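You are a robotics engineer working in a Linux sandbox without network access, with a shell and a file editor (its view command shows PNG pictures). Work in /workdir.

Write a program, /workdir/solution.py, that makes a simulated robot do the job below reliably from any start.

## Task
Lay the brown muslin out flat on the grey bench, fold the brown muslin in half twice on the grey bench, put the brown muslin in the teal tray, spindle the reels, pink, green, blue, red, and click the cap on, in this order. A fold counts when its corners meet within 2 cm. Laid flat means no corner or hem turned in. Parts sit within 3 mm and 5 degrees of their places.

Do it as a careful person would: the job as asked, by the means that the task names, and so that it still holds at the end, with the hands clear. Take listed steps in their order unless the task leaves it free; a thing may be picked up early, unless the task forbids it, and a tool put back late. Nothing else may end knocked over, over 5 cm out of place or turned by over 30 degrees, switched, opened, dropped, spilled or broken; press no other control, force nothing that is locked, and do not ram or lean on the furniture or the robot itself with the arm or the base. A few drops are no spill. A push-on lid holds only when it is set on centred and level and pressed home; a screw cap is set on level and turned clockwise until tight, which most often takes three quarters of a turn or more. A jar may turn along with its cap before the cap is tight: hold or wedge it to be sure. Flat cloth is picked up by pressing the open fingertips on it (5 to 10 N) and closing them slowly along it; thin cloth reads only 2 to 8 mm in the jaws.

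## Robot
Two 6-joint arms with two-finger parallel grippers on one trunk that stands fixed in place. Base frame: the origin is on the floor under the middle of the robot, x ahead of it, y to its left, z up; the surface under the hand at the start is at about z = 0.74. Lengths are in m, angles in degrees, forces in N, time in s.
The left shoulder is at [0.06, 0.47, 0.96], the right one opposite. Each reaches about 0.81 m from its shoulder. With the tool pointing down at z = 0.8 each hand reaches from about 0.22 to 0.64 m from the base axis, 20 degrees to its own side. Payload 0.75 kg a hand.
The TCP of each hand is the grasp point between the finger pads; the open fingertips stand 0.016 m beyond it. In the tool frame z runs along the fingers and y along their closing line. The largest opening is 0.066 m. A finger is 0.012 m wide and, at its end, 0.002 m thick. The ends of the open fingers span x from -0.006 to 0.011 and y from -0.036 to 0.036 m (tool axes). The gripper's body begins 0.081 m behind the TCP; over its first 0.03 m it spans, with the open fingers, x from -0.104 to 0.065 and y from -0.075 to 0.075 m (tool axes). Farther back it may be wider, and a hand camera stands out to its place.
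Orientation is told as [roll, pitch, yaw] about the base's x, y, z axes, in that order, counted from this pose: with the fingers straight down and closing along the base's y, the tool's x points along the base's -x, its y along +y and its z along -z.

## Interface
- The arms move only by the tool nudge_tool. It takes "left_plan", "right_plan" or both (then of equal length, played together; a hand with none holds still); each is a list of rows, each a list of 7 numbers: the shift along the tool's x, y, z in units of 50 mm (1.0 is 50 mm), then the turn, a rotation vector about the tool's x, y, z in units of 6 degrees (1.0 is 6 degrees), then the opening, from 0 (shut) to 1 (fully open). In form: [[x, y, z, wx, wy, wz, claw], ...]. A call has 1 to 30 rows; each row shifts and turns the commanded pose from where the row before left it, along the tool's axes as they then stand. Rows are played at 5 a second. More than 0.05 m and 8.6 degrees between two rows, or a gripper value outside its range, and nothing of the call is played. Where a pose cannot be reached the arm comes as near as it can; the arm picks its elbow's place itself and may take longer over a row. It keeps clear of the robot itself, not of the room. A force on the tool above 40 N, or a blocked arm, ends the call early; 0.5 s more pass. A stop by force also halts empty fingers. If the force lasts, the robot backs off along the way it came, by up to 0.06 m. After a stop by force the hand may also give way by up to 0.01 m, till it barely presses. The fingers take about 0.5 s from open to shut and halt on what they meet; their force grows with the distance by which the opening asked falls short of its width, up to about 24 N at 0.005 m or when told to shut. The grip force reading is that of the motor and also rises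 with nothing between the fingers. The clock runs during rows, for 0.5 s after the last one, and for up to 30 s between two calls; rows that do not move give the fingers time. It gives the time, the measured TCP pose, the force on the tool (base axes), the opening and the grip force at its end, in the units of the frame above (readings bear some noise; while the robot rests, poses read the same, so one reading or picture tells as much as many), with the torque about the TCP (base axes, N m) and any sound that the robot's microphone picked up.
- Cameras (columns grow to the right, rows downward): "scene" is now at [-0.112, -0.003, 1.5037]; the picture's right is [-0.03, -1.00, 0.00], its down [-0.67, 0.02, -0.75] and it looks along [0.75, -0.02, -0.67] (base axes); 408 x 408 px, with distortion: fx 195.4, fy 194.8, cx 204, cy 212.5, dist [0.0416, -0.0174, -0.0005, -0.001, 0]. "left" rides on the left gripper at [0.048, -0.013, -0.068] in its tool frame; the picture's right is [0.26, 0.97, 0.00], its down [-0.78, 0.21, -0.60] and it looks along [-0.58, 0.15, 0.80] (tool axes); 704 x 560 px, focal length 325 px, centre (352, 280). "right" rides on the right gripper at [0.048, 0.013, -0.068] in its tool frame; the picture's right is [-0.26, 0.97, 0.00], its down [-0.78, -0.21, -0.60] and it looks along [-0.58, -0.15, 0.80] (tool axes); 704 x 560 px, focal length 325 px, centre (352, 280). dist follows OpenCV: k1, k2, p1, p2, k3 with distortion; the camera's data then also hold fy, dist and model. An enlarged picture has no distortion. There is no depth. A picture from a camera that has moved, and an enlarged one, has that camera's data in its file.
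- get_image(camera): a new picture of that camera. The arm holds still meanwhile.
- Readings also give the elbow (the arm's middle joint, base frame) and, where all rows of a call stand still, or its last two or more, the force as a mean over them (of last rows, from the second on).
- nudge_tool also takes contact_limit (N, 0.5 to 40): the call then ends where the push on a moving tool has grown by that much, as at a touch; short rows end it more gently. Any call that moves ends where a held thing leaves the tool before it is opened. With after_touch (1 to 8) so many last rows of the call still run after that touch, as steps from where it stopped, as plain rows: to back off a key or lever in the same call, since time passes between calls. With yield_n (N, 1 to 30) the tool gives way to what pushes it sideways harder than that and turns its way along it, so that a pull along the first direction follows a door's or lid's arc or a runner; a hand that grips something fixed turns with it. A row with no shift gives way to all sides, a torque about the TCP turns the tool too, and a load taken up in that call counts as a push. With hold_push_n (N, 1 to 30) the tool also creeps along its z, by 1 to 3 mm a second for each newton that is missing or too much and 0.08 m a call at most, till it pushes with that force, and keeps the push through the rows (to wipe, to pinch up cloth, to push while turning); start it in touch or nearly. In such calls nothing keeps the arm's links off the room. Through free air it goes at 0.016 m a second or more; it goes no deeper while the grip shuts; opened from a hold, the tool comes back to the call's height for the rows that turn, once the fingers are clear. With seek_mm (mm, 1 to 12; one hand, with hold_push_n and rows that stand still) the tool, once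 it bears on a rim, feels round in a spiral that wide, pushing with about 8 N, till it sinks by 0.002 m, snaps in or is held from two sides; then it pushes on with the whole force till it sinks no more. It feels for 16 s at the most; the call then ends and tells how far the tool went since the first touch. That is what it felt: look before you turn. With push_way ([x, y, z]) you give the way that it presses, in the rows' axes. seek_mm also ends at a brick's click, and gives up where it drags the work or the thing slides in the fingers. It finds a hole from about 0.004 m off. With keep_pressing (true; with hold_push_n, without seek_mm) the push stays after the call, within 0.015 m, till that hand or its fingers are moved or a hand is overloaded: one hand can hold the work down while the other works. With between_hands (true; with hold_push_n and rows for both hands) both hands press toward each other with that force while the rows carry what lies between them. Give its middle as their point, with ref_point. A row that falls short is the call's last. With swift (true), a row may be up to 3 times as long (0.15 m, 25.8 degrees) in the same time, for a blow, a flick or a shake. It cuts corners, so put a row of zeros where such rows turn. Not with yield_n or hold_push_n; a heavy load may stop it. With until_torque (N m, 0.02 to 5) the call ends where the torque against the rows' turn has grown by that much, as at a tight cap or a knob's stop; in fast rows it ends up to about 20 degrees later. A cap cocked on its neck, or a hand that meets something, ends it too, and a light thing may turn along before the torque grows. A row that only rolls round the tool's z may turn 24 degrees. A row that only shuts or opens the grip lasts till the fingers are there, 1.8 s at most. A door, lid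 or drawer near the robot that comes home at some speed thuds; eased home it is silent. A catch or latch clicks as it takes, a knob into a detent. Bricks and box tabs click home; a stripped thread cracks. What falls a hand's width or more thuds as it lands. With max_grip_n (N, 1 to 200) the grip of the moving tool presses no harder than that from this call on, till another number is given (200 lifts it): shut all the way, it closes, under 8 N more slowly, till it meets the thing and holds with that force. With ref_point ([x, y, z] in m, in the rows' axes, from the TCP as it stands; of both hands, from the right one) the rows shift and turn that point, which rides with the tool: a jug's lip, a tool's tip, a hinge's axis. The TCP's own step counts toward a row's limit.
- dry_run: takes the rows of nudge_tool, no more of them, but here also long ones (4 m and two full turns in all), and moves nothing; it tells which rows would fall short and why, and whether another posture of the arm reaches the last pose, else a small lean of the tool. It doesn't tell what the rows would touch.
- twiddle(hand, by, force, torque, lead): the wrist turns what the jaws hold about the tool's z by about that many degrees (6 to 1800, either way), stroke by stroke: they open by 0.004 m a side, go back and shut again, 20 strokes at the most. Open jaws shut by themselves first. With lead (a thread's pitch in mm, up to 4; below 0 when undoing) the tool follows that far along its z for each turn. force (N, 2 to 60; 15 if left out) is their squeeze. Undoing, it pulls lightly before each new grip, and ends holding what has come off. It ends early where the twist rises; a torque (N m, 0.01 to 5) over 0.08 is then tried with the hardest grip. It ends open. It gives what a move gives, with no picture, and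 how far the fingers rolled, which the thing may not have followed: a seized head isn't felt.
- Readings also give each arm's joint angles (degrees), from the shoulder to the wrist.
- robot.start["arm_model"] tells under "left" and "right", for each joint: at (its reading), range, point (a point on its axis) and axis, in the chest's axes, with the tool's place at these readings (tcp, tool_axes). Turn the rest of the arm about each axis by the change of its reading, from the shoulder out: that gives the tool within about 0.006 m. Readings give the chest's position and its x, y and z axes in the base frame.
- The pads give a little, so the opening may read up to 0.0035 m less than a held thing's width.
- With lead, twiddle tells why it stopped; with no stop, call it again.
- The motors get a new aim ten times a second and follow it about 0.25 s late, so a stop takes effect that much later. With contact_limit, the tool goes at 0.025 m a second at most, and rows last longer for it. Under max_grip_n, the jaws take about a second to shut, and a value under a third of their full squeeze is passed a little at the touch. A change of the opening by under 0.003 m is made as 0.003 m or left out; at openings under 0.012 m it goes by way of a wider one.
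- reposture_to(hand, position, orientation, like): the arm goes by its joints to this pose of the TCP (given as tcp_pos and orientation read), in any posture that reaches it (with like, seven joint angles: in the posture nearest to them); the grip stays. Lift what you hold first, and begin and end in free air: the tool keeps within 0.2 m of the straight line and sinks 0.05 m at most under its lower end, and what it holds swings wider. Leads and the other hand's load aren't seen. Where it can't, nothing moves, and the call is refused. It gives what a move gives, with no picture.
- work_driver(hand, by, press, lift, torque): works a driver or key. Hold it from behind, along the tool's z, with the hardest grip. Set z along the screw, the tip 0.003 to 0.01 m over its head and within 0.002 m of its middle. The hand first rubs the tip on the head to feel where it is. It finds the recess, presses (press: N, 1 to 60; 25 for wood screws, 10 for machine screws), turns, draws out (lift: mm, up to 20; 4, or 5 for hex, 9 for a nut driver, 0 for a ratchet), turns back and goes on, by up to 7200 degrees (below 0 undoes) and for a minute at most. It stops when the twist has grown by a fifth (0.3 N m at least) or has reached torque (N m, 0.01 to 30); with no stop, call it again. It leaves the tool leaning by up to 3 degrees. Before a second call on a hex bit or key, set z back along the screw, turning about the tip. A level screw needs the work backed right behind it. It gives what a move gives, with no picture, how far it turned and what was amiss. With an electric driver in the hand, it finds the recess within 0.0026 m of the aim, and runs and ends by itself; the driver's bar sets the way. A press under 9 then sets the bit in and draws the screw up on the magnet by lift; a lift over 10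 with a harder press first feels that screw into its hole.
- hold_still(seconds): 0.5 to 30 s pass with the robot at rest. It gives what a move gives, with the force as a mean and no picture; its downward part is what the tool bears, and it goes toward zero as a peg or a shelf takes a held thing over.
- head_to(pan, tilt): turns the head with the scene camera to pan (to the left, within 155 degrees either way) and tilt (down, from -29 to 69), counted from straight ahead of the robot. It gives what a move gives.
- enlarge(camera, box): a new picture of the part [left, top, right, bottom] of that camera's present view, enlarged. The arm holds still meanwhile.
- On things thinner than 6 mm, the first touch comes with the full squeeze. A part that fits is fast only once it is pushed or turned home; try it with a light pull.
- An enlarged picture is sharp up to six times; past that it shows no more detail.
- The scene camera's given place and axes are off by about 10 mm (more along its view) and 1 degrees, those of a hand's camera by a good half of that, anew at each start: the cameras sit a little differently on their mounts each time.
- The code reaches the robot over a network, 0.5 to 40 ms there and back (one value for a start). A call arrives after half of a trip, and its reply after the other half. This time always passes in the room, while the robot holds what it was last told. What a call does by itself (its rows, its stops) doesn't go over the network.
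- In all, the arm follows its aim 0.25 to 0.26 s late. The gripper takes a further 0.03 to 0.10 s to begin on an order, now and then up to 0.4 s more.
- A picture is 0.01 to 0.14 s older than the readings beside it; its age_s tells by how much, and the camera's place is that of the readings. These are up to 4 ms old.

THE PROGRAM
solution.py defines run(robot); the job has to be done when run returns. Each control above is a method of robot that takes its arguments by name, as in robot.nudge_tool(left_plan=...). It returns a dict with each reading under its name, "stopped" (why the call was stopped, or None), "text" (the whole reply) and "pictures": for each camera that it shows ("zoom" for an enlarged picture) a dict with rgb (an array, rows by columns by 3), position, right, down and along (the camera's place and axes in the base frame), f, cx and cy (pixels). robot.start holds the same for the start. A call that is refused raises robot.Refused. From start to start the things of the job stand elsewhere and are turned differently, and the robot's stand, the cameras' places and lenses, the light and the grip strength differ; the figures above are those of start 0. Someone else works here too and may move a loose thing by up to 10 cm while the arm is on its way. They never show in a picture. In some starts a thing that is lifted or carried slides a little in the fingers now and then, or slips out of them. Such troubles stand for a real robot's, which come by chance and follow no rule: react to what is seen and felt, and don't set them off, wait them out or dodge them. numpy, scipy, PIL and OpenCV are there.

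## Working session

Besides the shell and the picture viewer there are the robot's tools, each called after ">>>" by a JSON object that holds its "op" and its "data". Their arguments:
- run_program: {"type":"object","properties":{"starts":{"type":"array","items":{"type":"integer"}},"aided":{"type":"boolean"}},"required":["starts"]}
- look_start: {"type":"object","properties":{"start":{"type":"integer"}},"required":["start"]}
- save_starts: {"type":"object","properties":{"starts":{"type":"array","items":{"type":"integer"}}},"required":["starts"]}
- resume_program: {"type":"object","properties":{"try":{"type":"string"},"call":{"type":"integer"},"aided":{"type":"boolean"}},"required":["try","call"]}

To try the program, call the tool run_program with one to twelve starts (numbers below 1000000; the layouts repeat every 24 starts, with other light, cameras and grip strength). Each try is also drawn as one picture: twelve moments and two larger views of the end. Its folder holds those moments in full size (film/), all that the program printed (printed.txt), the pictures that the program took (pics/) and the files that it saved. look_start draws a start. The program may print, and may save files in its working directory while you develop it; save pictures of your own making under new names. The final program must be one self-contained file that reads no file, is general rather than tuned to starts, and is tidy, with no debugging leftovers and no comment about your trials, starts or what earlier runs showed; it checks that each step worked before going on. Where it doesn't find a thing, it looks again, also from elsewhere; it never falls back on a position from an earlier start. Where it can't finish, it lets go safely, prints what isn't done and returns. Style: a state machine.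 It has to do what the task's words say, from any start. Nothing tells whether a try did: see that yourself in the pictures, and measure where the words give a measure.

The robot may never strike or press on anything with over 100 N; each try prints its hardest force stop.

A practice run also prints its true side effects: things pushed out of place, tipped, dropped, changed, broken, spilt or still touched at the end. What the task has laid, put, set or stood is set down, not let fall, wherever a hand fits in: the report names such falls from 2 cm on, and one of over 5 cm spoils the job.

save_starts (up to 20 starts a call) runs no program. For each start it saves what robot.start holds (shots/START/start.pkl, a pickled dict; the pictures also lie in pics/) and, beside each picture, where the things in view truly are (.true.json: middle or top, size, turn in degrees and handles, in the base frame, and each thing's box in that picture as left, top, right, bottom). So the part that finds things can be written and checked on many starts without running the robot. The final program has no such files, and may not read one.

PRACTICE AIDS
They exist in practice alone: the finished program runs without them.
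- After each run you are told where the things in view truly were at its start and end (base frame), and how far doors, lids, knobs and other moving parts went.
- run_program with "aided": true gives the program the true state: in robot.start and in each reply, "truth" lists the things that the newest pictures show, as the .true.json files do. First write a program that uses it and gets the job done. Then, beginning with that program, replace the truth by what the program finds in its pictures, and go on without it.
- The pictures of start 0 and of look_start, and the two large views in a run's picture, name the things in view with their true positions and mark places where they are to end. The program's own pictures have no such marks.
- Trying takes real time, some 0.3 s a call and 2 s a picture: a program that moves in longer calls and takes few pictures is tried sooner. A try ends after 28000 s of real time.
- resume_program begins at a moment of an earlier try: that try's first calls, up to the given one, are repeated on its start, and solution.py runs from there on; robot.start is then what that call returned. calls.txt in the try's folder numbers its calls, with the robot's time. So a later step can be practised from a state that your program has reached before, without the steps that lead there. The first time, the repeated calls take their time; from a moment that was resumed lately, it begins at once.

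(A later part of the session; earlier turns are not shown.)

```bash
cd /workdir; wc -l src/*.py; cat src/g_muslin.py
```

```text
   315 src/a_geometry.py
   143 src/b_rig.py
   352 src/c_vision.py
   250 src/d_calibration.py
    73 src/e_handling.py
   136 src/f_parts.py
   525 src/g_muslin.py
   424 src/h_spindle.py
   194 src/y_job.py
     6 src/z_run.py
  2418 total


# ---------------------------------------------------------------- the muslin

# The open fingers of a grip stand on both sides of a tip ("across"), on the cloth ("on"), or just inside a straight "edge".
Grip = namedtuple("Grip", "kind target spot axes opening")

PINCH_OPENING, PINCH_PRESS = 0.042, 6.0
BITE = 0.017            # a corner sticks out that far beyond a grip across it
EDGE_INSET = 0.012      # a grip at an edge lies that far inside it
FLAP = 0.06             # a pinch leaves a kink, so it keeps that far from the corners
CLOSE_SPAN = 0.152      # between the fingertips, when they hold the second crease
CLOSE_LEAN = 24.0       # the right hand then leans that far, to leave room for the left
FOUR_LAYERS = 0.002     # the least that they read in the jaws
# Distance still to go and height of a hand that lays a hanging cloth out behind it, in cloth lengths.
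LAY_ROUTE = ((1.15, 1.06), (1.15, 0.92), (0.8, 0.85), (0.57, 0.64), (0.36, 0.43), (0.18, 0.22), (0.06, 0.1), (0.0, 0.055))
# Share of the way and height of a hand that trails a hanging cloth out.
TRAIL_ROUTE = ((0.0, 0.46), (0.15, 0.42), (0.4, 0.33), (0.65, 0.24), (0.85, 0.17), (1.0, 0.11))
# Distance from the bench's front edge, height and tilt of hands that lay the cloth out toward that edge, its flap beyond it.
FLAT_ROUTE = ((0.32, 0.31, 0), (0.32, 0.27, 0), (0.21, 0.25, 0), (0.14, 0.19, -5), (0.07, 0.125, -15), (0.01, 0.08, -25),
              (-0.025, 0.055, -30), (-0.025, 0.018, -30))
# Distance from the bench's front edge and height of hands that hang the cloth before that edge and draw it up over it.
OPEN_DRAPE = ((0.07, 0.33), (0.02, 0.35), (-0.05, 0.35)), ((-0.05, 0.2), (0.05, 0.18), (0.14, 0.135), (0.24, 0.07), (0.3, 0.03), (0.325, 0.014))
FOLDED_DRAPE = ((0.07, 0.21), (-0.04, 0.21), (-0.04, 0.1)), ((0.03, 0.085), (0.1, 0.05), (0.155, 0.025), (0.175, 0.01))
# The same for the twice folded cloth, at the bench's edge and at the tray's wall, with the tilt of the right hand.
SQUARE_DRAPE = ((-0.035, 0.2, 0), (-0.035, 0.1, 0)), ((0.03, 0.088, 0), (0.1, 0.05, -12), (0.15, 0.025, -25), (0.172, 0.011, -25))
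TRAY_DRAPE = ((-0.035, 0.23, 0), (-0.035, 0.13, 0)), ((0.03, 0.118, 0), (0.1, 0.08, 0), (0.16, 0.043, 0), (0.19, 0.016, 0))


def bench_pose(spot, axes, rise=0.0):
    """The pose with the fingertips that far above the spot."""
    return tip_pose(at_height(spot, BENCH_Z + 0.002 + rise + FINGERTIP_HALF_WIDTH * abs(axes[2, 0])), axes)


def tilted(axes, degrees):
    """The axes turned so that the fingers point that much farther ahead of the robot."""
    return turn([0.0, -np.radians(degrees), 0.0]) @ axes


def hover_pose(grip):
    """The pose from which the hand's camera sees the spot of the grip."""
    return bench_pose(grip.spot - 0.04 * grip.axes[:2, 2], grip.axes, 0.05)


class Muslin:
    """Spreading, folding and carrying the muslin on the free part of the bench."""

    def __init__(self, rig, front, right, posts):
        self.rig, self.front, self.right, self.posts = rig, front, right, posts
        self.place = np.array([front + 0.032, max(right + 0.02, -0.04)])    # of the near right corner, laid flat
        self.near = np.array([front + 0.2, right + 0.15])
        self.chance = np.random.default_rng(0)

    # -- looking

    def see(self):
        zone = at_height(rectangle((self.front + 0.21, self.right + 0.2), (0.46, 0.6), 0.0), BENCH_Z)
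        sheet = Sheet(self.rig.scene_view(zone), Chart((self.front - 0.002, -0.45), (0.95, 0.7), 0.0015), self.near, 0.004)
        self.near = sheet.middle
        snap(self.rig, sheet)  #D
        return sheet

    def see_close(self, hand, spot, radius=0.075):
        low = np.maximum(spot - radius, [self.front, -np.inf])
        view = self.rig.look(hand)
        save(f'h{self.rig.ncall:03d}', view)  #D
        return Sheet(view, Chart(low, spot + radius, radius / 110), spot, 0.0006)

    @staticmethod
    def is_flat(sheet):
        tips = sheet.corners(0.15)
        sides = [norm(a.corner - b.corner) for a, b in zip(tips, tips[1:] + tips[:1])]
        return (all(abs(tip.angle - 90) < 9 and tip.crooked < 0.007 and tip.blunt < 0.008 for tip in tips)
                and min(sides) > CLOTH_SIDE - 0.017 and sheet.share > 0.94)

    def is_flat_but_near(self, sheet):
        """Whether the cloth lies flat as far as it lies on the bench, but too near to its edge."""
        _, right, left, _ = sheet.corners(0.12)
        hem, reach = left.corner - right.corner, (left.corner[0] + right.corner[0]) / 2 - self.front
        return (all(abs(tip.angle - 90) < 9 and tip.crooked < 0.007 and tip.blunt < 0.008 for tip in (left, right))
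                and norm(hem) > CLOTH_SIDE - 0.017 and abs(heading(hem) - 90) < 12 and sheet.share > 0.96 * min(reach / CLOTH_SIDE, 1.0)
                and 0.22 < min(left.corner[0], right.corner[0]) - self.front < CLOTH_SIDE + 0.012)

    def see_in_tray(self, tray):
        corners = rectangle(tray[:2], np.full(2, TRAY_SIZE - 0.008), tray[2])
        view = self.rig.scene_view(at_height(corners, BENCH_Z), 0.02)
        sheet = Sheet(view, Chart(corners.min(0), corners.max(0), 0.001), tray, 0.004, TRAY_FLOOR)
        snap(self.rig, sheet)  #D
        return sheet

    @staticmethod
    def is_folded(sheet, times):
        """Whether the outline is that of the cloth folded so many times, edge on edge, with its crease across the bench."""
        tips = sheet.corners()
        over = np.array([norm(a.corner - b.corner) for a, b in zip(tips, tips[1:] + tips[:1])]) - np.tile(
            [CLOTH_SIDE / 2, CLOTH_SIDE / times], 2)
        log('   folded', times, f3(over * 1000, 0), f3(sheet.share * 2 ** times, 2))  #D
        return (all(abs(tip.angle - 90) < 22 and tip.blunt < 0.014 for tip in tips) and -0.016 < over.min()
                and over.max() < 0.013 and sheet.share * 2 ** times < 1.12)

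    def lies_ready(self, sheet):
        """Whether the cloth lies flat, and where both hands can fold it."""
        return self.is_flat(sheet) and sheet.edge[:, 0].min() > self.front + 0.003 and all(self.side_grips(sheet).values())

    # -- taking hold

    def fits(self, hand, spot, axes, opening):
        fingers = spot + np.outer((1, -1), opening / 2 * axes[:2, 1])
        return (fingers[:, 0].min() > self.front + 0.002 and fingers[:, 1].min() > self.right - 0.065
                and clearance(hand, bench_pose(spot, axes), opening, self.posts) > 0.006)

    def plan_grip(self, hand, sheet, target, yaw=None):
        """The cost of the best way for that hand to pinch the cloth at the target, and that grip; or None."""
        arm, options = self.rig.arms[hand], []
        wanted = arm.heading_to(target) if yaw is None else yaw
        for turned in range(-60, 61, 15):
            spot = sheet.pinch_spot(target, wanted + turned, PINCH_OPENING)
            axes = None if spot is None else arm.level_grip(at_height(spot, BENCH_Z), wanted + turned)
            if axes is not None and self.fits(hand, spot, axes, PINCH_OPENING):
                options.append((abs(turned) / (100 if yaw is None else 30) + 100 * norm(spot - target) + (lean_of(axes) / 25) ** 2,
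                                Grip("on", target, spot, axes, PINCH_OPENING)))
        return min(options, key=lambda option: option[0], default=None)

    @staticmethod
    def straddles(sheet, tip, yaw):
        """Spots and openings for a grip across the tip, the best first."""
        ways = ((sheet.straddle_spot(tip, yaw, opening, share * BITE), opening)
                for share in (1.0, 0.85, 0.7) for opening in (0.064, 0.054))
        return ((spot, opening) for spot, opening in ways if spot is not None)

    def plan_tip(self, hand, sheet, tip):
        """Like plan_grip, for a grip across the tip or else as near to it as can be."""
        arm, options = self.rig.arms[hand], [self.plan_grip(hand, sheet, tip.point)]
        for turned in range(-110, 111, 10):
            yaw = arm.heading_to(tip.point) + turned
            askew = abs(wrap(yaw - heading(tip.inward), 180))
            for rank, (spot, opening) in enumerate(self.straddles(sheet, tip, yaw) if askew < 35 else ()):
                axes = arm.level_grip(at_height(spot, BENCH_Z), yaw)
                if axes is not None and self.fits(hand, spot, axes, opening):
                    options.append((askew / 40 + abs(turned) / 150 + rank / 5 + (lean_of(axes) / 25) ** 2,
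                                    Grip("across", tip.point, spot, axes, opening)))
                    break
        return min(filter(None, options), key=lambda option: option[0], default=None)

    def edge_grip(self, hand, point, inward, yaw):
        """The grip just inside that point of an edge, or None."""
        spot = point + EDGE_INSET * inward
        axes = self.rig.arms[hand].level_grip(at_height(spot, BENCH_Z), yaw)
        if axes is None or not self.fits(hand, spot, axes, PINCH_OPENING):
            return None
        return Grip("edge", point, spot, axes, PINCH_OPENING)

    def side_grips(self, sheet, along=None):
        """The grips on the left and the right hem, that far from the near corners or else in the middle."""
        near_right, far_right, far_left, near_left = sheet.corners()
        if along is None:
            points = {"left": (near_left.corner + far_left.corner) / 2, "right": (near_right.corner + far_right.corner) / 2}
        else:
            points = {"left": sheet.beside(near_left.index, -along), "right": sheet.beside(near_right.index, along)}
        return {h: self.edge_grip(h, points[h], inward, heading(inward))
                for h in HANDS for inward in [unit(points[OTHER[h]] - points[h])]}

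    def hover(self, grips):
        travel(self.rig, {h: hover_pose(g) for h, g in grips.items()}, 0.86, opening={h: FULL_OPENING for h in grips}, step=0.045)

    def aim(self, hand, grip):
        """The grip as the hand's own camera sees it from just above."""
        sheet = self.see_close(hand, grip.spot)
        if grip.kind == "edge":
            shift = sheet.edge_shift(grip.target, unit(grip.spot - grip.target), 0.0, 0.024)
            return grip._replace(target=grip.target + shift, spot=grip.spot + shift)
        tips = [tip for tip in sheet.tips(0.024) if grip.kind == "across" and norm(tip.point - grip.target) < 0.03]
        for tip in sorted(tips, key=lambda tip: norm(tip.point - grip.target)):
            for spot, opening in self.straddles(sheet, tip, yaw_of(grip.axes)):
                if self.fits(hand, spot, grip.axes, opening):
                    return grip._replace(target=tip.point, spot=spot, opening=opening)
        spot = sheet.pinch_spot(grip.spot, yaw_of(grip.axes), PINCH_OPENING)
        if spot is None or norm(spot - grip.spot) > 0.035 or not self.fits(hand, spot, grip.axes, PINCH_OPENING):
            raise Trouble("the muslin is not where it was seen")
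        return grip._replace(kind="on", spot=spot, opening=PINCH_OPENING)

    def holds(self, hand):
        return self.rig.jaws[hand] == 0 and self.rig.opening(hand) > 0.0005

    def take(self, hand, grip):
        """From just above, press the open fingertips down and shut them slowly; gives the grip as it was made."""
        rig = self.rig
        for _ in range(3):
            grip = self.aim(hand, grip)
            opening, press = grip.opening, PINCH_PRESS - (grip.kind == "across")
            down = bench_pose(grip.spot, grip.axes)
            rig.move({hand: bench_pose(grip.spot, grip.axes, 0.015)}, within=0.002, opening={hand: opening})
            if norm(rig.pose(hand)[0] - down[0]) > 0.025:
                raise Trouble("a hand did not get down to the muslin")
            rig.follow({hand: [down, rig.arms[hand].pressing_pose(*down, -0.7 * press * UP)]}, step=0.008, pressing=True)
            rig.set_jaws({hand: opening}, rows=2, **pushing_down(rig, hand, press))
            log('  pressed', grip.kind, f3(grip.spot), 'yaw', round(yaw_of(grip.axes)), st(rig, hand))  #D
            for _ in range(4):
                if not rig.set_jaws({hand: 0.0}, rows=1 + int(rig.jaws[hand] / 0.007), **pushing_down(rig, hand, press)):
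                    break
                rig.jaws[hand], rig.aim[hand] = rig.opening(hand), read_pose(rig.reading, hand)
            rig.follow({hand: [down, bench_pose(grip.spot, grip.axes, 0.015)]}, step=0.012)
            log('  shut', st(rig, hand)); save(f'g{rig.ncall:03d}', rig.look(hand))  #D
            if self.holds(hand):
                return grip
            rig.move({hand: hover_pose(grip)}, opening={hand: FULL_OPENING})
        raise Trouble("the fingers did not catch the muslin")

    # -- carrying

    def carry(self, routes, step=0.03, within=None):
        """Take the cloth through waypoints (tip, axes), the hands leaning as far as their arms need."""
        rig = self.rig
        poses = {h: [reachable_pose(rig, h, tip, axes) for tip, axes in route] for h, route in routes.items()}
        stopped = rig.follow(poses, step=step) or rig.correct({h: route[-1] for h, route in poses.items()}, within)
        if stopped or not all(self.holds(hand) for hand in routes):
            raise Trouble("the muslin slipped out of the fingers")

    def glide(self, goals, step=0.035):
        """Carry the cloth straight to each hand's (tip, axes)."""
        rig, routes = self.rig, {}
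        shares = np.linspace(0, 1, 2 + int(max(norm(tip - rig.tip(h)) for h, (tip, _) in goals.items()) / 0.07))[1:]
        for hand, (tip, axes) in goals.items():
            here, now, last = rig.tip(hand), rig.pose(hand)[1], reachable_pose(rig, hand, tip, axes)[1]
            routes[hand] = [(here + t * (tip - here), now @ turn(t * rotvec_of(now.T @ last))) for t in shares]
        self.carry(routes, step)

    def stretch(self, most):
        """Move the hands apart until the cloth holds them back; tells how far apart they keep it taut."""
        rig, gain = self.rig, 0.016
        while True:
            apart = rig.tip("left") - rig.tip("right")
            if norm(apart) > most - 0.008:
                return min(norm(apart), most)
            self.carry({h: [(rig.tip(h) + SIDE[h] * 0.008 * unit(apart), rig.pose(h)[1])] for h in HANDS})
            gain, last = norm(rig.tip("left") - rig.tip("right")) - norm(apart), gain
            log('   stretch', f3(norm(apart) + gain), f3(gain), f3(rig.force('right')[1] - rig.force('left')[1], 1))  #D
            if gain + last < 0.02:
                return norm(apart) - 0.004

    def let_go(self, hands, opening=0.04, rows=2):
        """Open the hands where they are and lift them off."""
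        rig = self.rig
        rig.set_jaws({h: opening for h in hands}, rows)
        rig.follow({h: [reachable_pose(rig, h, rig.tip(h) + 0.05 * UP, rig.pose(h)[1])] for h in hands}, step=0.02)
< truncated lines 258-303 >
...grip})
        self.take(hand, grip)

    def trail(self, hand, sheet, first, last):
        """Hang the cloth up by the hand that holds it, and trail it out between two places."""
        axes = pointing(self.rig.arms[hand].heading_to((first + last) / 2))
        route = [(at_height(first + t * (last - first), BENCH_Z + up), axes) for t, up in TRAIL_ROUTE]
        self.glide({hand: (at_height((self.rig.tip(hand)[:2] + sheet.middle) / 2, BENCH_Z + 0.22), axes)})
        self.glide({hand: route[0]})
        self.carry({hand: route[1:]}, step=0.025)

    def lay_down(self, hand):
        self.glide({hand: (at_height(self.rig.tip(hand), BENCH_Z + 0.03), pointing(yaw_of(self.rig.pose(hand)[1])))})
        self.release([hand])

    def fetch(self, sheet):
        """Lift the cloth with whichever hand reaches it, and lay it on the free part of the bench."""
        choice = self.choose_tip(sheet, sheet.tips(), HANDS)
        if choice is None:
            plans = [(*plan, hand) for hand in HANDS for point in sheet.edge[::25] for plan in [self.plan_grip(hand, sheet, point)] if plan]
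            choice = min(plans, key=lambda plan: plan[0] + self.chance.random())[:0:-1] if plans else ("left", None)
        self.take_one(*choice)
        self.trail(choice[0], sheet, *np.array([[self.front + 0.08, self.right + 0.09], [self.front + 0.26, self.right + 0.1]]))
        self.lay_down(choice[0])

    def take_crosswise(self, sheet):
        """Trail the cloth out from the left hand. It then ends in a corner, and the right hand takes it beside that."""
        first, last = np.array([self.front + 0.1, self.right + 0.05]), np.array([self.front + 0.2, self.right + 0.42])
        for _ in range(3):
            self.trail("left", sheet, first, last)
            sheet = self.see()
            end = sheet.tip_toward(heading(first - last))
            plans = [plan for way in (1, -1) for plan in [self.plan_grip("right", sheet, sheet.beside(end.index, way * FLAP))] if plan]
            log('  trail', f3(norm(end.point - last)), len(plans))  #D
            if plans and norm(end.point - last) > 0.3:
                self.take_one("right", min(plans, key=lambda plan: plan[0])[1])
                return
            self.lay_down("left")
            sheet = self.see()
            self.take_one(*self.choose_tip(sheet, [sheet.tip_toward(heading(first - last))], ["left"]) or ("left", None))
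        raise Trouble("the muslin does not trail out")

    def open_up(self, sheet):
        """Lay the cloth out as a triangle; the left hand then changes over to the hem that juts out of it."""
        rig = self.rig
        self.take_crosswise(sheet)
        apart = np.clip(norm(rig.tip("left") - rig.tip("right")) - 0.02, 0.22, 0.38)
        axes = {h: pointing(-SIDE[h] * 35) for h in HANDS}
        self.glide({h: (np.array([self.front + 0.08, self.right + 0.22 + SIDE[h] * apart / 2, BENCH_Z + 0.3]), axes[h])
                    for h in HANDS})
        apart = self.stretch(0.43)
        routes = {h: [(np.array([self.front + 0.31 - 0.25 * back, self.right + 0.04 + apart * (h == "left"), BENCH_Z + 0.25 * up]),
                       axes[h]) for back, up in LAY_ROUTE] for h in HANDS}
        self.glide({h: route[0] for h, route in routes.items()})
        self.carry({h: route[1:] for h, route in routes.items()}, step=0.022)
        self.release(["left"])
        checkpoint(JOB[0], 'triangle')  #D
        sheet = self.see()
        tip = sheet.tip_toward(162).index
        inward = perp(unit(sheet.beside(tip, -0.02) - sheet.beside(tip, -0.1)))
        self.take_one("left", self.edge_grip("left", sheet.beside(tip, -FLAP), inward, heading(inward)))
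        self.lay_by_hem(sheet)

    def plan_hem(self, sheet):
        """Both hands' grips beside the part of the outline that looks most like a hem, or None."""
        choices = []
        for a, b in itertools.permutations(sheet.tips(), 2):
            length, inward = norm(b.point - a.point), perp(unit(b.point - a.point))
            bow = np.abs((sheet.arc(a.index, b.index) - a.point) @ inward).max()
            rest = sheet.arc(b.index, a.index)
            rest = rest[(rest - a.point) @ inward > FLAP - 0.005]
            if not (0.24 < length < 0.365 and bow < 0.04 and len(rest)):
                continue
            right, left = sorted((rest[0], rest[-1]), key=lambda point: point[1])
            plans = {hand: self.plan_grip(hand, sheet, point, heading(left - right) - 90)
                     for hand, point in (("left", left), ("right", right))}
            log('  hem', f3(a.point), f3(b.point), [p and f3(p[0], 1) for p in plans.values()])  #D
            if all(plans.values()) and hands_apart({h: hover_pose(grip) for h, (_, grip) in plans.items()}) > 0.03:
                doubt = abs(length - 0.338) / 0.03 + bow / 0.012 + corner_doubt(a) + corner_doubt(b) - 2 * inward[0]
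                choices.append((doubt + sum(cost for cost, _ in plans.values()) / 4 + self.chance.random(),
                                {h: grip for h, (_, grip) in plans.items()}))
        return min(choices, key=lambda choice: choice[0])[1] if choices else None

    def take_both(self, grips):
        if not all(grips.values()):
            raise Trouble("the muslin is out of reach")
        self.hover(grips)
        return {hand: self.take(hand, grip) for hand, grip in grips.items()}

    def lay_by_hem(self, sheet):
        """Hang the cloth from both hands and draw it over the bench's edge, so that its lower hem lies open."""
        rig = self.rig
        span = (rig.tip("left") - rig.tip("right"))[:2]
        apart, centre, middle = norm(span) - 0.015, rig.tip("right")[:2] + span / 2, self.place[1] + CLOTH_SIDE / 2 + 0.005
        axes = {h: pointing(np.clip(wrap(yaw_of(rig.pose(h)[1]) + 90 - heading(span)), -80, 80)) for h in HANDS}
        self.glide({h: (at_height(centre + SIDE[h] * apart / 2 * unit(span) + 0.4 * (sheet.middle - centre), BENCH_Z + 0.15),
                        pointing(yaw_of(rig.pose(h)[1]))) for h in HANDS})
        self.glide({h: (np.array([self.front + 0.12, middle + SIDE[h] * apart / 2, BENCH_Z + 0.33]), axes[h]) for h in HANDS})
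        log('  lay rough', f3(apart))  #D
        self.drape(middle, self.stretch(CLOTH_SIDE - 0.03), axes, OPEN_DRAPE)
        self.release(HANDS)

    def lay_flat(self, grips):
        """Lay the cloth out toward the robot, with the flap beyond the grips hanging over the edge, and draw that up."""
        rig, grips = self.rig, self.take_both(grips)
        apart, middle = norm(grips["left"].spot - grips["right"].spot) - 0.002, self.place[1] + CLOTH_SIDE / 2 - 0.015
        self.glide({h: (at_height(grip.spot + (0.06, 0.0), BENCH_Z + 0.16), grip.axes) for h, grip in grips.items()})
        routes = {h: [(np.array([self.front + x, middle + SIDE[h] * apart / 2, BENCH_Z + up]), tilted(pointing(-SIDE[h] * 90), tilt))
                      for x, up, tilt in FLAT_ROUTE] for h in HANDS}
        log('  lay fine', f3(apart))  #D
        self.glide({h: route[0] for h, route in routes.items()})
        self.carry({h: route[1:] for h, route in routes.items()}, step=0.022)
        checkpoint(JOB[0], 'overhang')  #D
        self.slide(self.see(), middle)

    def slide(self, sheet, middle):
        """Press the fingertips on the cloth behind its far corners, and slide it on until it lies well on the bench."""
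        rig, strokes = self.rig, {}
        for hand, behind in (("left", 0.06), ("right", 0.09)):
            side = sheet.edge[SIDE[hand] * (sheet.edge[:, 1] - middle) > 0.08]
            far = max(side[:, 0].max(initial=0.0), self.front + 0.21)
            spots = [np.array([x - behind, middle + SIDE[hand] * (CLOTH_SIDE / 2 - 0.035)])
                     for x in np.linspace(far, self.place[0] + CLOTH_SIDE, 5)]
            axes = reachable_pose(rig, hand, at_height(spots[-1], BENCH_Z + 0.002), pointing(rig.arms[hand].heading_to(spots[2])))[1]
            strokes[hand] = [rig.arms[hand].pressing_pose(*bench_pose(spot, axes), -(2.5 + lean_of(axes) / 10) * UP) for spot in spots]
        for hand, ((place, axes), *_) in strokes.items():
            if rig.jaws[hand] == 0:
                self.let_go([hand], 0.03)
            travel(rig, {hand: (place + 0.025 * UP, axes)}, 0.83, opening={hand: 0.008})
            rig.follow({hand: [(place, axes)]}, step=0.01, pressing=True)
            log('  press', st(rig, hand))  #D
        rig.follow({h: stroke[1:] for h, stroke in strokes.items()}, step=0.012, pressing=True)
        log('  drawn', *[st(rig, h) for h in HANDS])  #D
        rig.follow({h: [(stroke[-1][0] + 0.05 * UP, stroke[-1][1])] for h, stroke in strokes.items()}, step=0.015)
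        park(rig)

    def drape(self, middle, apart, axes, route):
        """Hang the cloth in front of the bench and draw it up over the edge, which strokes its hem out."""
        for part, step in zip(route, (0.03, 0.023)):
            self.carry({h: [(np.array([self.front + x, middle + SIDE[h] * apart / 2, BENCH_Z + up]), axes[h]) for x, up in part]
                        for h in HANDS}, step)

    # -- folding

    def fold_once(self, sheet):
        """Lift the cloth by the middles of two hems, so that its halves hang together, and lay them down."""
        grips = self.take_both(self.side_grips(sheet))
        checkpoint(JOB[0], 'gripped')  #D
        self.carry({h: [(at_height(grip.spot, BENCH_Z + up), grip.axes) for up in (0.08, 0.2)] for h, grip in grips.items()}, 0.025)
        peek(self.rig, 'lifted')  #D
        apart = norm(grips["left"].spot - grips["right"].spot) - 0.002
        self.drape(self.right + 0.16, apart, {h: pointing(-SIDE[h] * 90) for h in HANDS}, FOLDED_DRAPE)
        self.release(HANDS, 0.03, rows=4)
        peek(self.rig, 'once')  #D

    def fold_twice(self, sheet):
        """Lift the strip by the middles of its long edges, turn it in the air and lay it down as a square."""
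        near_right, far_right, far_left, near_left = (tip.corner for tip in sheet.corners())
        crease, hems = (far_left + far_right) / 2, (near_left + near_right) / 2
        along = unit(crease - hems)
        left = self.edge_grip("left", crease, -along, heading(along))
        if left is None:
            raise Trouble("the muslin is out of reach")
        right = self.close_grip("right", hems, 0.016 * along, heading(along), PINCH_OPENING)
        self.hover({"left": left, "right": right})
        left = self.take("left", left)
        self.carry({"left": [(at_height(left.spot, BENCH_Z + 0.062), left.axes)]}, 0.012)
        self.take_ridge("right", right, self.see_close("right", right.spot).edge_shift(hems, along, 0.03, 0.06), 0.007)
        checkpoint(JOB[0], 'gripped2')  #D
        self.drape_square(((0.0, 0.11), (0.0, 0.2)), np.array([self.front, self.right + 0.088]), SQUARE_DRAPE)

    def lay_in_tray(self, sheet, tray):
        """Lift the square by the ends of its crease and lay it in the tray, which stands beside it."""
        _, far_right, far_left, _ = (tip.corner for tip in sheet.corners())
        along = unit(far_left - far_right)
        grips = {h: self.close_grip(h, corner, 0.007 * perp(along) - SIDE[h] * 0.018 * along, heading(along), 0.03)
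                 for h, corner in (("left", far_left), ("right", far_right))}
        self.hover(grips)
        for hand, grip in grips.items():
            near, inward = self.see_close(hand, grip.target), -SIDE[hand] * along
            self.take_ridge(hand, grip, near.edge_shift(grip.target + 0.025 * inward, perp(along), 0.0, 0.02)
                            + near.edge_shift(grip.target + 0.04 * perp(along), inward, 0.0, 0.02), 0.003)
            self.carry({hand: [(at_height(self.rig.tip(hand), BENCH_Z + 0.018), grip.axes)]}, 0.012)
        checkpoint(JOB[0], 'gripped3')  #D
        self.drape_square(((0.01, 0.05), (0.05, 0.13), (0.1, 0.23)), tray[:2] - (TRAY_SIZE / 2, 0.015), TRAY_DRAPE)

    def close_grip(self, hand, target, inset, yaw, opening):
        """A grip with both hands close together and turned alike."""
        axes = pointing(yaw, CLOSE_LEAN * (hand == "right"))
        axes = reachable_pose(self.rig, hand, at_height(target + inset, BENCH_Z + 0.03), axes)[1]
        return Grip("edge", target, target + inset, axes, opening)

    def take_ridge(self, hand, grip, shift, rise):
        """Shut the fingers round a fold that stands up, without pressing on it, which would drag the top layer."""
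        rig, spot = self.rig, grip.spot + shift
        rise += grip.opening / 2 * abs(grip.axes[2, 1])
        for lower in (0.0, 0.003, 0.006):
            rig.move({hand: bench_pose(spot, grip.axes, rise + 0.022)}, within=0.002, opening={hand: grip.opening})
            rig.move({hand: bench_pose(spot, grip.axes, rise - lower)}, within=0.0015, step=0.008)
            log('  ridge', f3(grip.spot), f3(shift), st(rig, hand))  #D
            rig.set_jaws({hand: 0.0})
            log('  shut', st(rig, hand)); save(f'g{rig.ncall:03d}', rig.look(hand))  #D
            if rig.opening(hand) >= FOUR_LAYERS:
                return
            rig.set_jaws({hand: grip.opening})
        raise Trouble("the fingers did not catch all layers")

    def drape_square(self, lift, edge, route):
        """Lift the cloth by its second crease, hang it before an edge and draw it up over that."""
        left, right = (self.rig.tip(h) for h in HANDS)
        start, yaw, apart = (left + right)[:2] / 2, heading(left - right), min(norm(left - right) - 0.002, CLOSE_SPAN)

        def carry(stations, step):
            self.carry({h: [(at_height(middle + SIDE[h] * apart / 2 * toward(way), BENCH_Z + up),
                             tilted(pointing(way, CLOSE_LEAN), tilt) if h == "right" else pointing(way))
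                            for middle, up, way, tilt in stations] for h in HANDS}, step)

        carry([(start + back * perp(toward(yaw)), up, yaw, 0) for back, up in lift], 0.023)
        peek(self.rig, 'lifted', PAIRS[1]); log('  lifted w', self.rig.opening('left'), self.rig.opening('right'), f3(self.rig.tip('left') - self.rig.tip('right'))); save(f'g{self.rig.ncall:03d}', self.rig.look('right'))  #D
        start, end = start + lift[-1][0] * perp(toward(yaw)), edge + (0.07, 0.0)
        carry([(start + t * (end - start), lift[-1][1], yaw + t * (90 - yaw), 0) for t in (0.25, 0.5, 0.75, 1.0)], 0.022)
        for part, step in zip(route, (0.03, 0.022)):
            carry([(edge + (x, 0.0), up, 90, tilt) for x, up, tilt in part], step)
        self.release(HANDS, 0.03, rows=4)
        peek(self.rig, 'laid', PAIRS[1])  #D

    def take_off(self, sheet, tray):
        """Lift the cloth off the tray."""
        posts = self.posts
        self.posts = posts + [(*point, 0.006, BENCH_Z + TRAY_HEIGHT) for point in
                              polygon_edges(rectangle(tray[:2], np.full(2, TRAY_SIZE - 0.005), tray[2]), 0.0, 22, 0.0)[0][:, :2]]
        try:
            self.fetch(sheet)
        finally:
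            self.posts = posts
```

```bash
cd /workdir; sed -n 255,306p src/g_muslin.py; cat src/y_job.py src/e_handling.py src/z_run.py
```

```text
        if holding:
            inward = np.mean([np.clip(rig.tip(h)[:2], self.place + 0.08, self.place + (0.16, 0.2)) - rig.tip(h)[:2]
                              for h in holding], 0) * (len(holding) == 1 or np.array([1, 0]))
            rig.follow({h: [reachable_pose(rig, h, at_height(rig.tip(h)[:2] + inward, z), pointing(yaw_of(rig.pose(h)[1])))
                            for z in (rig.tip(h)[2], BENCH_Z + 0.04)] for h in holding})
            self.release(holding)

    # -- spreading

    def open_further(self, sheet):
        """One step toward flat: lay the cloth flat if its near hem lies open, lay it out by any hem that shows, or open it up."""
        near_right, far_right, far_left, near_left = sheet.corners()
        hem = near_left.corner - near_right.corner
        if self.is_flat_but_near(sheet):
            self.slide(sheet, (far_left.corner[1] + far_right.corner[1]) / 2)
        elif (sheet.share > 0.6 and norm(hem) > CLOTH_SIDE - 0.02 and abs(heading(hem) - 90) < 30
              and max(corner_doubt(near_left), corner_doubt(near_right)) < 2.5 and all(self.side_grips(sheet, FLAP).values())):
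            self.lay_flat(self.side_grips(sheet, FLAP))
        elif sheet.share > 0.6 and (grips := self.plan_hem(sheet)):
            self.take_both(grips)
            self.lay_by_hem(sheet)
        elif choice := self.choose_tip(sheet, sheet.tips(), ["left"]):
            self.take_one(*choice)
            self.open_up(sheet)
        else:
            self.fetch(sheet)

    def choose_tip(self, sheet, tips, hands):
        """A hand and its grip at whichever of the tips looks most like a corner, or None."""
        choices = [(plan[0] / 3 + corner_doubt(tip) / 2 - 25 * norm(tip.point - sheet.middle) + self.chance.random(), hand, plan[1])
                   for tip in tips for hand in hands for plan in [self.plan_tip(hand, sheet, tip)] if plan]
        return min(choices, key=lambda choice: choice[0])[1:] if choices else None

    def take_one(self, hand, grip):
        if grip is None:
            raise Trouble("the muslin is out of reach")
        self.hover({hand: grip})
        self.take(hand, grip)

    def trail(self, hand, sheet, first, last):
        """Hang the cloth up by the hand that holds it, and trail it out between two places."""
        axes = pointing(self.rig.arms[hand].heading_to((first + last) / 2))
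        route = [(at_height(first + t * (last - first), BENCH_Z + up), axes) for t, up in TRAIL_ROUTE]
        self.glide({hand: (at_height((self.rig.tip(hand)[:2] + sheet.middle) / 2, BENCH_Z + 0.22), axes)})
        self.glide({hand: route[0]})
        self.carry({hand: route[1:]}, step=0.025)

    def lay_down(self, hand):
        self.glide({hand: (at_height(self.rig.tip(hand), BENCH_Z + 0.03), pointing(yaw_of(self.rig.pose(hand)[1])))})
        self.release([hand])

    def fetch(self, sheet):


# ---------------------------------------------------------------- the job

class Job:
    """The state machine. Each state does or checks one step, and names the state that follows."""

    # State: how often it may be entered, the state that follows trouble in it, and the first step that is not done in it.
    STATES = {"survey": (3, "survey", 0), "move_tray_aside": (50, "move_tray_aside", 0), "spread": (30, "spread", 0),
              "fold_once": (8, "spread", 1), "fold_twice": (8, "spread", 1), "fetch_tray": (16, "fetch_tray", 2),
              "stow": (8, "check_tray", 2), "check_tray": (12, "check_tray", 2), "move_tray_back": (6, "move_tray_back", 3),
              "find_spindle": (4, "find_spindle", 4), "thread_reel": (24, "check_reel", 4), "check_reel": (30, "check_reel", 4),
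              "put_cap_on": (14, "check_cap", 5), "check_cap": (18, "check_cap", 5)}
    STEPS = ("laying the muslin flat", "folding it twice", "putting it in the tray", "putting the tray back",
             "spindling the reels", "clicking the cap on")

    def __init__(self, robot):
        self.rig = Rig(robot)
        self.state, self.visits = "survey", dict.fromkeys(self.STATES, 0)
        self.muslin = self.spindle = self.tray = self.tray_home = None
        self.trouble, self.taken_off = None, False

    def step(self):
        state = self.state
        most, fallback, _ = self.STATES[state]
        self.visits[state] += 1
        if self.visits[state] > most:
            self.give_up()
            return
        try:
            self.state = getattr(self, state)()
        except Trouble as trouble:
            log('TROUBLE', state, trouble)  #D
            self.state, self.trouble = fallback, trouble
            self.let_go()

    def let_go(self):
        """Set down what the hands hold and take them away, as far as that can be done."""
        phase = self.STATES[self.state][2]
        actions = [] if self.muslin is None else [self.muslin.put_down] if phase < 4 else [self.spindle.put_away]
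        for action in actions + [lambda: withdraw(self.rig)]:
            with contextlib.suppress(Trouble):
                action()

    def give_up(self):
        self.let_go()
        print(f"Gave up in '{self.state}' ({self.trouble}). Not done:", "; ".join(self.STEPS[self.STATES[self.state][2]:]))
        self.state = "done"

    # -- getting ready

    def survey(self):
        rig = self.rig
        rig.call("head_to", pan=0, tilt=48)
        rig.move(PARKED, opening={h: FULL_OPENING for h in HANDS})
        rig.scene = View(rig.call("get_image", camera="scene")["pictures"]["scene"])
        survey = Survey(rig)
        survey.take_pictures()
        agreement = survey.solve()
        if min(agreement.values()) < 0.55:
            for errors in (rig.scene_error, *(arm.errors for arm in rig.arms.values())):
                errors[:] = 0.0
            raise Trouble("the cameras do not agree")
        log(agreement, survey.board, survey.tray, survey.bench)  #D
        rig.scene = rig.scene.moved(rig.scene.place + rig.scene_error[:3], turn(rig.scene_error[3:]) @ rig.scene.axes)
        rig.board = self.board = survey.board  #D
        front, right = survey.bench[0], survey.board[1] + 0.17
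        self.spindle = Spindle(rig, survey.board, front, guess_spindle(survey.shots[1]["view"], survey.board),
                               {name: hole - UP * REEL_HEIGHT / 2 for name, hole in survey.holes.items()})
        self.muslin = Muslin(rig, front, right, self.spindle.posts())
        return "move_tray_aside"

    def tray_is_at(self, place):
        zone = at_height([[0.2, -0.1], [0.2, 0.75], [0.75, 0.2]], BENCH_Z)
        self.tray = find_tray(self.rig.scene_view(zone))
        log('  tray', f3(self.tray), 'true', f3(gauge(self, TRUTH['teal tray']['centre'])) if TRUTH else '')  #D
        return norm((self.tray - place)[:2]) < 0.012 and abs(self.tray[2] - place[2]) < 6

    def move_tray_aside(self):
        """The tray stands where the muslin is to lie, so it is slid out of the way for a while."""
        aside = np.array([self.muslin.front + 0.135, self.muslin.right + 0.67, 0.0])
        if self.tray_is_at(aside):
            return "spread"
        tray, rest, sheet = self.tray, aside[1] - self.tray[1], self.muslin.see()
        if np.abs((sheet.edge - tray[:2]) @ turn(UP * np.radians(tray[2]))[:2, :2]).max(1).min() < TRAY_SIZE / 2 + 0.006 \
                and not self.taken_off:
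            self.muslin.take_off(sheet, tray)
            self.taken_off = True
            return "move_tray_aside"
        self.taken_off = False
        slide_tray(self.rig, tray, [np.array([aside[0], tray[1] + share * rest, turned * tray[2]])
                                    for share, turned in ((0.12, 0.5), (0.33, 0.0), (1.0, 0.0))])
        self.tray_home = tray if self.tray_home is None else self.tray_home
        return "move_tray_aside"

    # -- the muslin

    def spread(self):
        sheet = self.muslin.see()
        if self.muslin.lies_ready(sheet):
            return "fold_once"
        self.trouble = "the muslin does not lie flat"
        self.muslin.open_further(sheet)
        return "move_tray_aside"

    def fold_once(self):
        sheet = self.muslin.see()
        if not self.muslin.lies_ready(sheet):
            raise Trouble("the muslin no longer lies flat")
        self.muslin.fold_once(sheet)
        return "fold_twice"

    def fold_twice(self):
        sheet = self.muslin.see()
        if not self.muslin.is_folded(sheet, 1):
            raise Trouble("the corners of the first fold do not meet")
        self.muslin.fold_twice(sheet)
        return "fetch_tray"

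    def fetch_tray(self):
        """Both hands reach the tray only close beside the folded muslin."""
        sheet = self.muslin.see()
        if not self.muslin.is_folded(sheet, 2):
            self.trouble = "the corners of the second fold do not meet"
            return "move_tray_aside"
        beside = np.array([TRAY_WITHIN_REACH, sheet.edge[:, 1].max() + TRAY_SIZE / 2 + 0.01, 0.0])
        if self.tray_is_at(beside):
            return "stow"
        slide_tray(self.rig, self.tray, [beside])
        return "fetch_tray"

    def stow(self):
        self.muslin.lay_in_tray(self.muslin.see(), self.tray)
        return "check_tray"

    def check_tray(self):
        self.tray_is_at(self.tray)
        try:
            sheet = self.muslin.see_in_tray(self.tray)
        except Trouble:
            return "fetch_tray"
        if self.muslin.is_folded(sheet, 2):
            return "move_tray_back"
        self.trouble = "the muslin does not lie folded in the tray"
        return "move_tray_aside"

    def move_tray_back(self):
        if self.tray_is_at(self.tray_home):
            log('home', f3(tcorners(self.rig)) if TRUTH else '')  #D
            return "find_spindle"
        slide_tray(self.rig, self.tray, [self.tray_home])
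        return "move_tray_back"

    # -- the reels and the cap

    def next_reel(self):
        return list(REEL_RADIUS)[len(self.spindle.threaded)]

    def find_spindle(self):
        self.spindle.see_tip()
        return "thread_reel"

    def thread_reel(self):
        if not self.spindle.pick_up(self.next_reel()):
            self.spindle.set_down()
            return "thread_reel"
        self.spindle.thread()
        return "check_reel"

    def check_reel(self):
        name = self.next_reel()
        if self.spindle.top_reel(self.spindle.see_tip(), len(self.spindle.threaded) + 1) is not None:
            self.spindle.threaded.append(name)
            self.spindle.places.pop(name, None)
        return "put_cap_on" if len(self.spindle.threaded) == len(REEL_RADIUS) else "thread_reel"

    def put_cap_on(self):
        if not self.spindle.pick_up("cap"):
            self.spindle.set_down()
            return "put_cap_on"
        self.spindle.click_on()
        return "check_cap"

    def check_cap(self):
        gap = self.spindle.cap_gap()
        if gap is None:
            self.spindle.see_tip()
            return "put_cap_on"
        if gap > 0.003:
            self.trouble = "the cap is not home"
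            self.spindle.press_cap(gap)
            return "check_cap"
        park(self.rig)
        return "done"


# ---------------------------------------------------------------- moves that several steps share

PARKED = {"left": (np.array([0.31, 0.50, 1.04]), pointing(0)), "right": (np.array([0.36, -0.42, 1.02]), pointing(0))}


def reachable_pose(rig, hand, tip, axes):
    """The pose with the fingertips at tip, leaned from these axes as far as the arm needs, its body clear of the bench."""
    leaned = rig.arms[hand].leaned_to_reach(np.asarray(tip, float), axes)
    if leaned is None:
        raise Trouble(f"the {hand} hand cannot reach {np.round(tip, 2)}")
    place, _ = tip_pose(tip, leaned)
    return place + UP * max(0.008 - clearance(hand, (place, leaned), 0.0, ()), 0.0), leaned


def travel(rig, goals, height, **options):
    """Go up to that height, across, and down to the goals."""
    routes = {}
    for hand, (place, axes) in goals.items():
        here, now = rig.pose(hand)
        routes[hand] = [reachable_pose(rig, hand, at_height(p + a @ FINGERTIP, max(height, (p + a @ FINGERTIP)[2])), a)
                        for p, a in ((here, now), (place, axes))] + [(place, axes)]
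    stopped = rig.follow(routes, **options)
    if stopped or any(norm(rig.pose(hand)[0] - place) > 0.025 for hand, (place, _) in goals.items()):
        raise Trouble(f"a hand did not get to its goal ({stopped or 'fell short'})")


def park(rig, hands=HANDS):
    away = [h for h in hands if norm(rig.pose(h)[0] - PARKED[h][0]) > 0.03]
    if away:
        travel(rig, {h: PARKED[h] for h in away}, 0.93, step=0.045)


def withdraw(rig):
    """Open and park both hands, by way of their joints if there is no straight way."""
    rig.set_jaws({h: np.clip(rig.opening(h) + 0.014, 0.03, FULL_OPENING) for h in HANDS})
    for hand in HANDS:
        try:
            park(rig, [hand])
        except Trouble:
            place, axes = rig.pose(hand)
            rig.move({hand: (at_height(place, max(place[2], 0.98)), axes)})
            rig.call("reposture_to", hand=hand, position=[float(x) for x in PARKED[hand][0]], orientation=[0.0, 0.0, 0.0])
            rig.aim[hand], rig.lead[hand] = read_pose(rig.reading, hand), np.zeros(6)


def pushing_down(rig, hand, force):
    return {"hold_push_n": force, "push_way": [float(x) for x in -rig.pose(hand)[1][2]]}


def slide_tray(rig, tray, goals):
    """Take the tray by its left wall and slide it through the goals (x, y, yaw)."""
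    def grip(pose, z):
        outward = perp(toward(pose[2]))
        return tip_pose(at_height(pose[:2] + outward * (TRAY_SIZE / 2 - 0.003), z), pointing(pose[2]))

    low = BENCH_Z + 0.017
    travel(rig, {"left": grip(tray, low + 0.035)}, 0.88, opening={"left": 0.028})
    rig.move({"left": grip(tray, low + 0.03)}, within=0.002)
    stopped = rig.move({"left": grip(tray, low)}, step=0.015)
    rig.set_jaws({"left": 0.0}, rows=2)
    log('  tray gripped', st(rig, 'left'))  #D
    held = not stopped and 0.002 < rig.opening("left") < 0.009
    if held:
        rig.follow({"left": [grip(goal, low) for goal in goals]}, step=0.018)
        rig.move({"left": grip(goals[-1], low)}, step=0.015)
    rig.set_jaws({"left": 0.022})
    place, axes = rig.pose("left")
    rig.move({"left": (place + 0.06 * UP, axes)})
    park(rig)
    if not held:
        raise Trouble("the fingers missed the tray's wall")


def run(robot):
    job = Job(robot)
    while job.state != "done":
        job.step()
```

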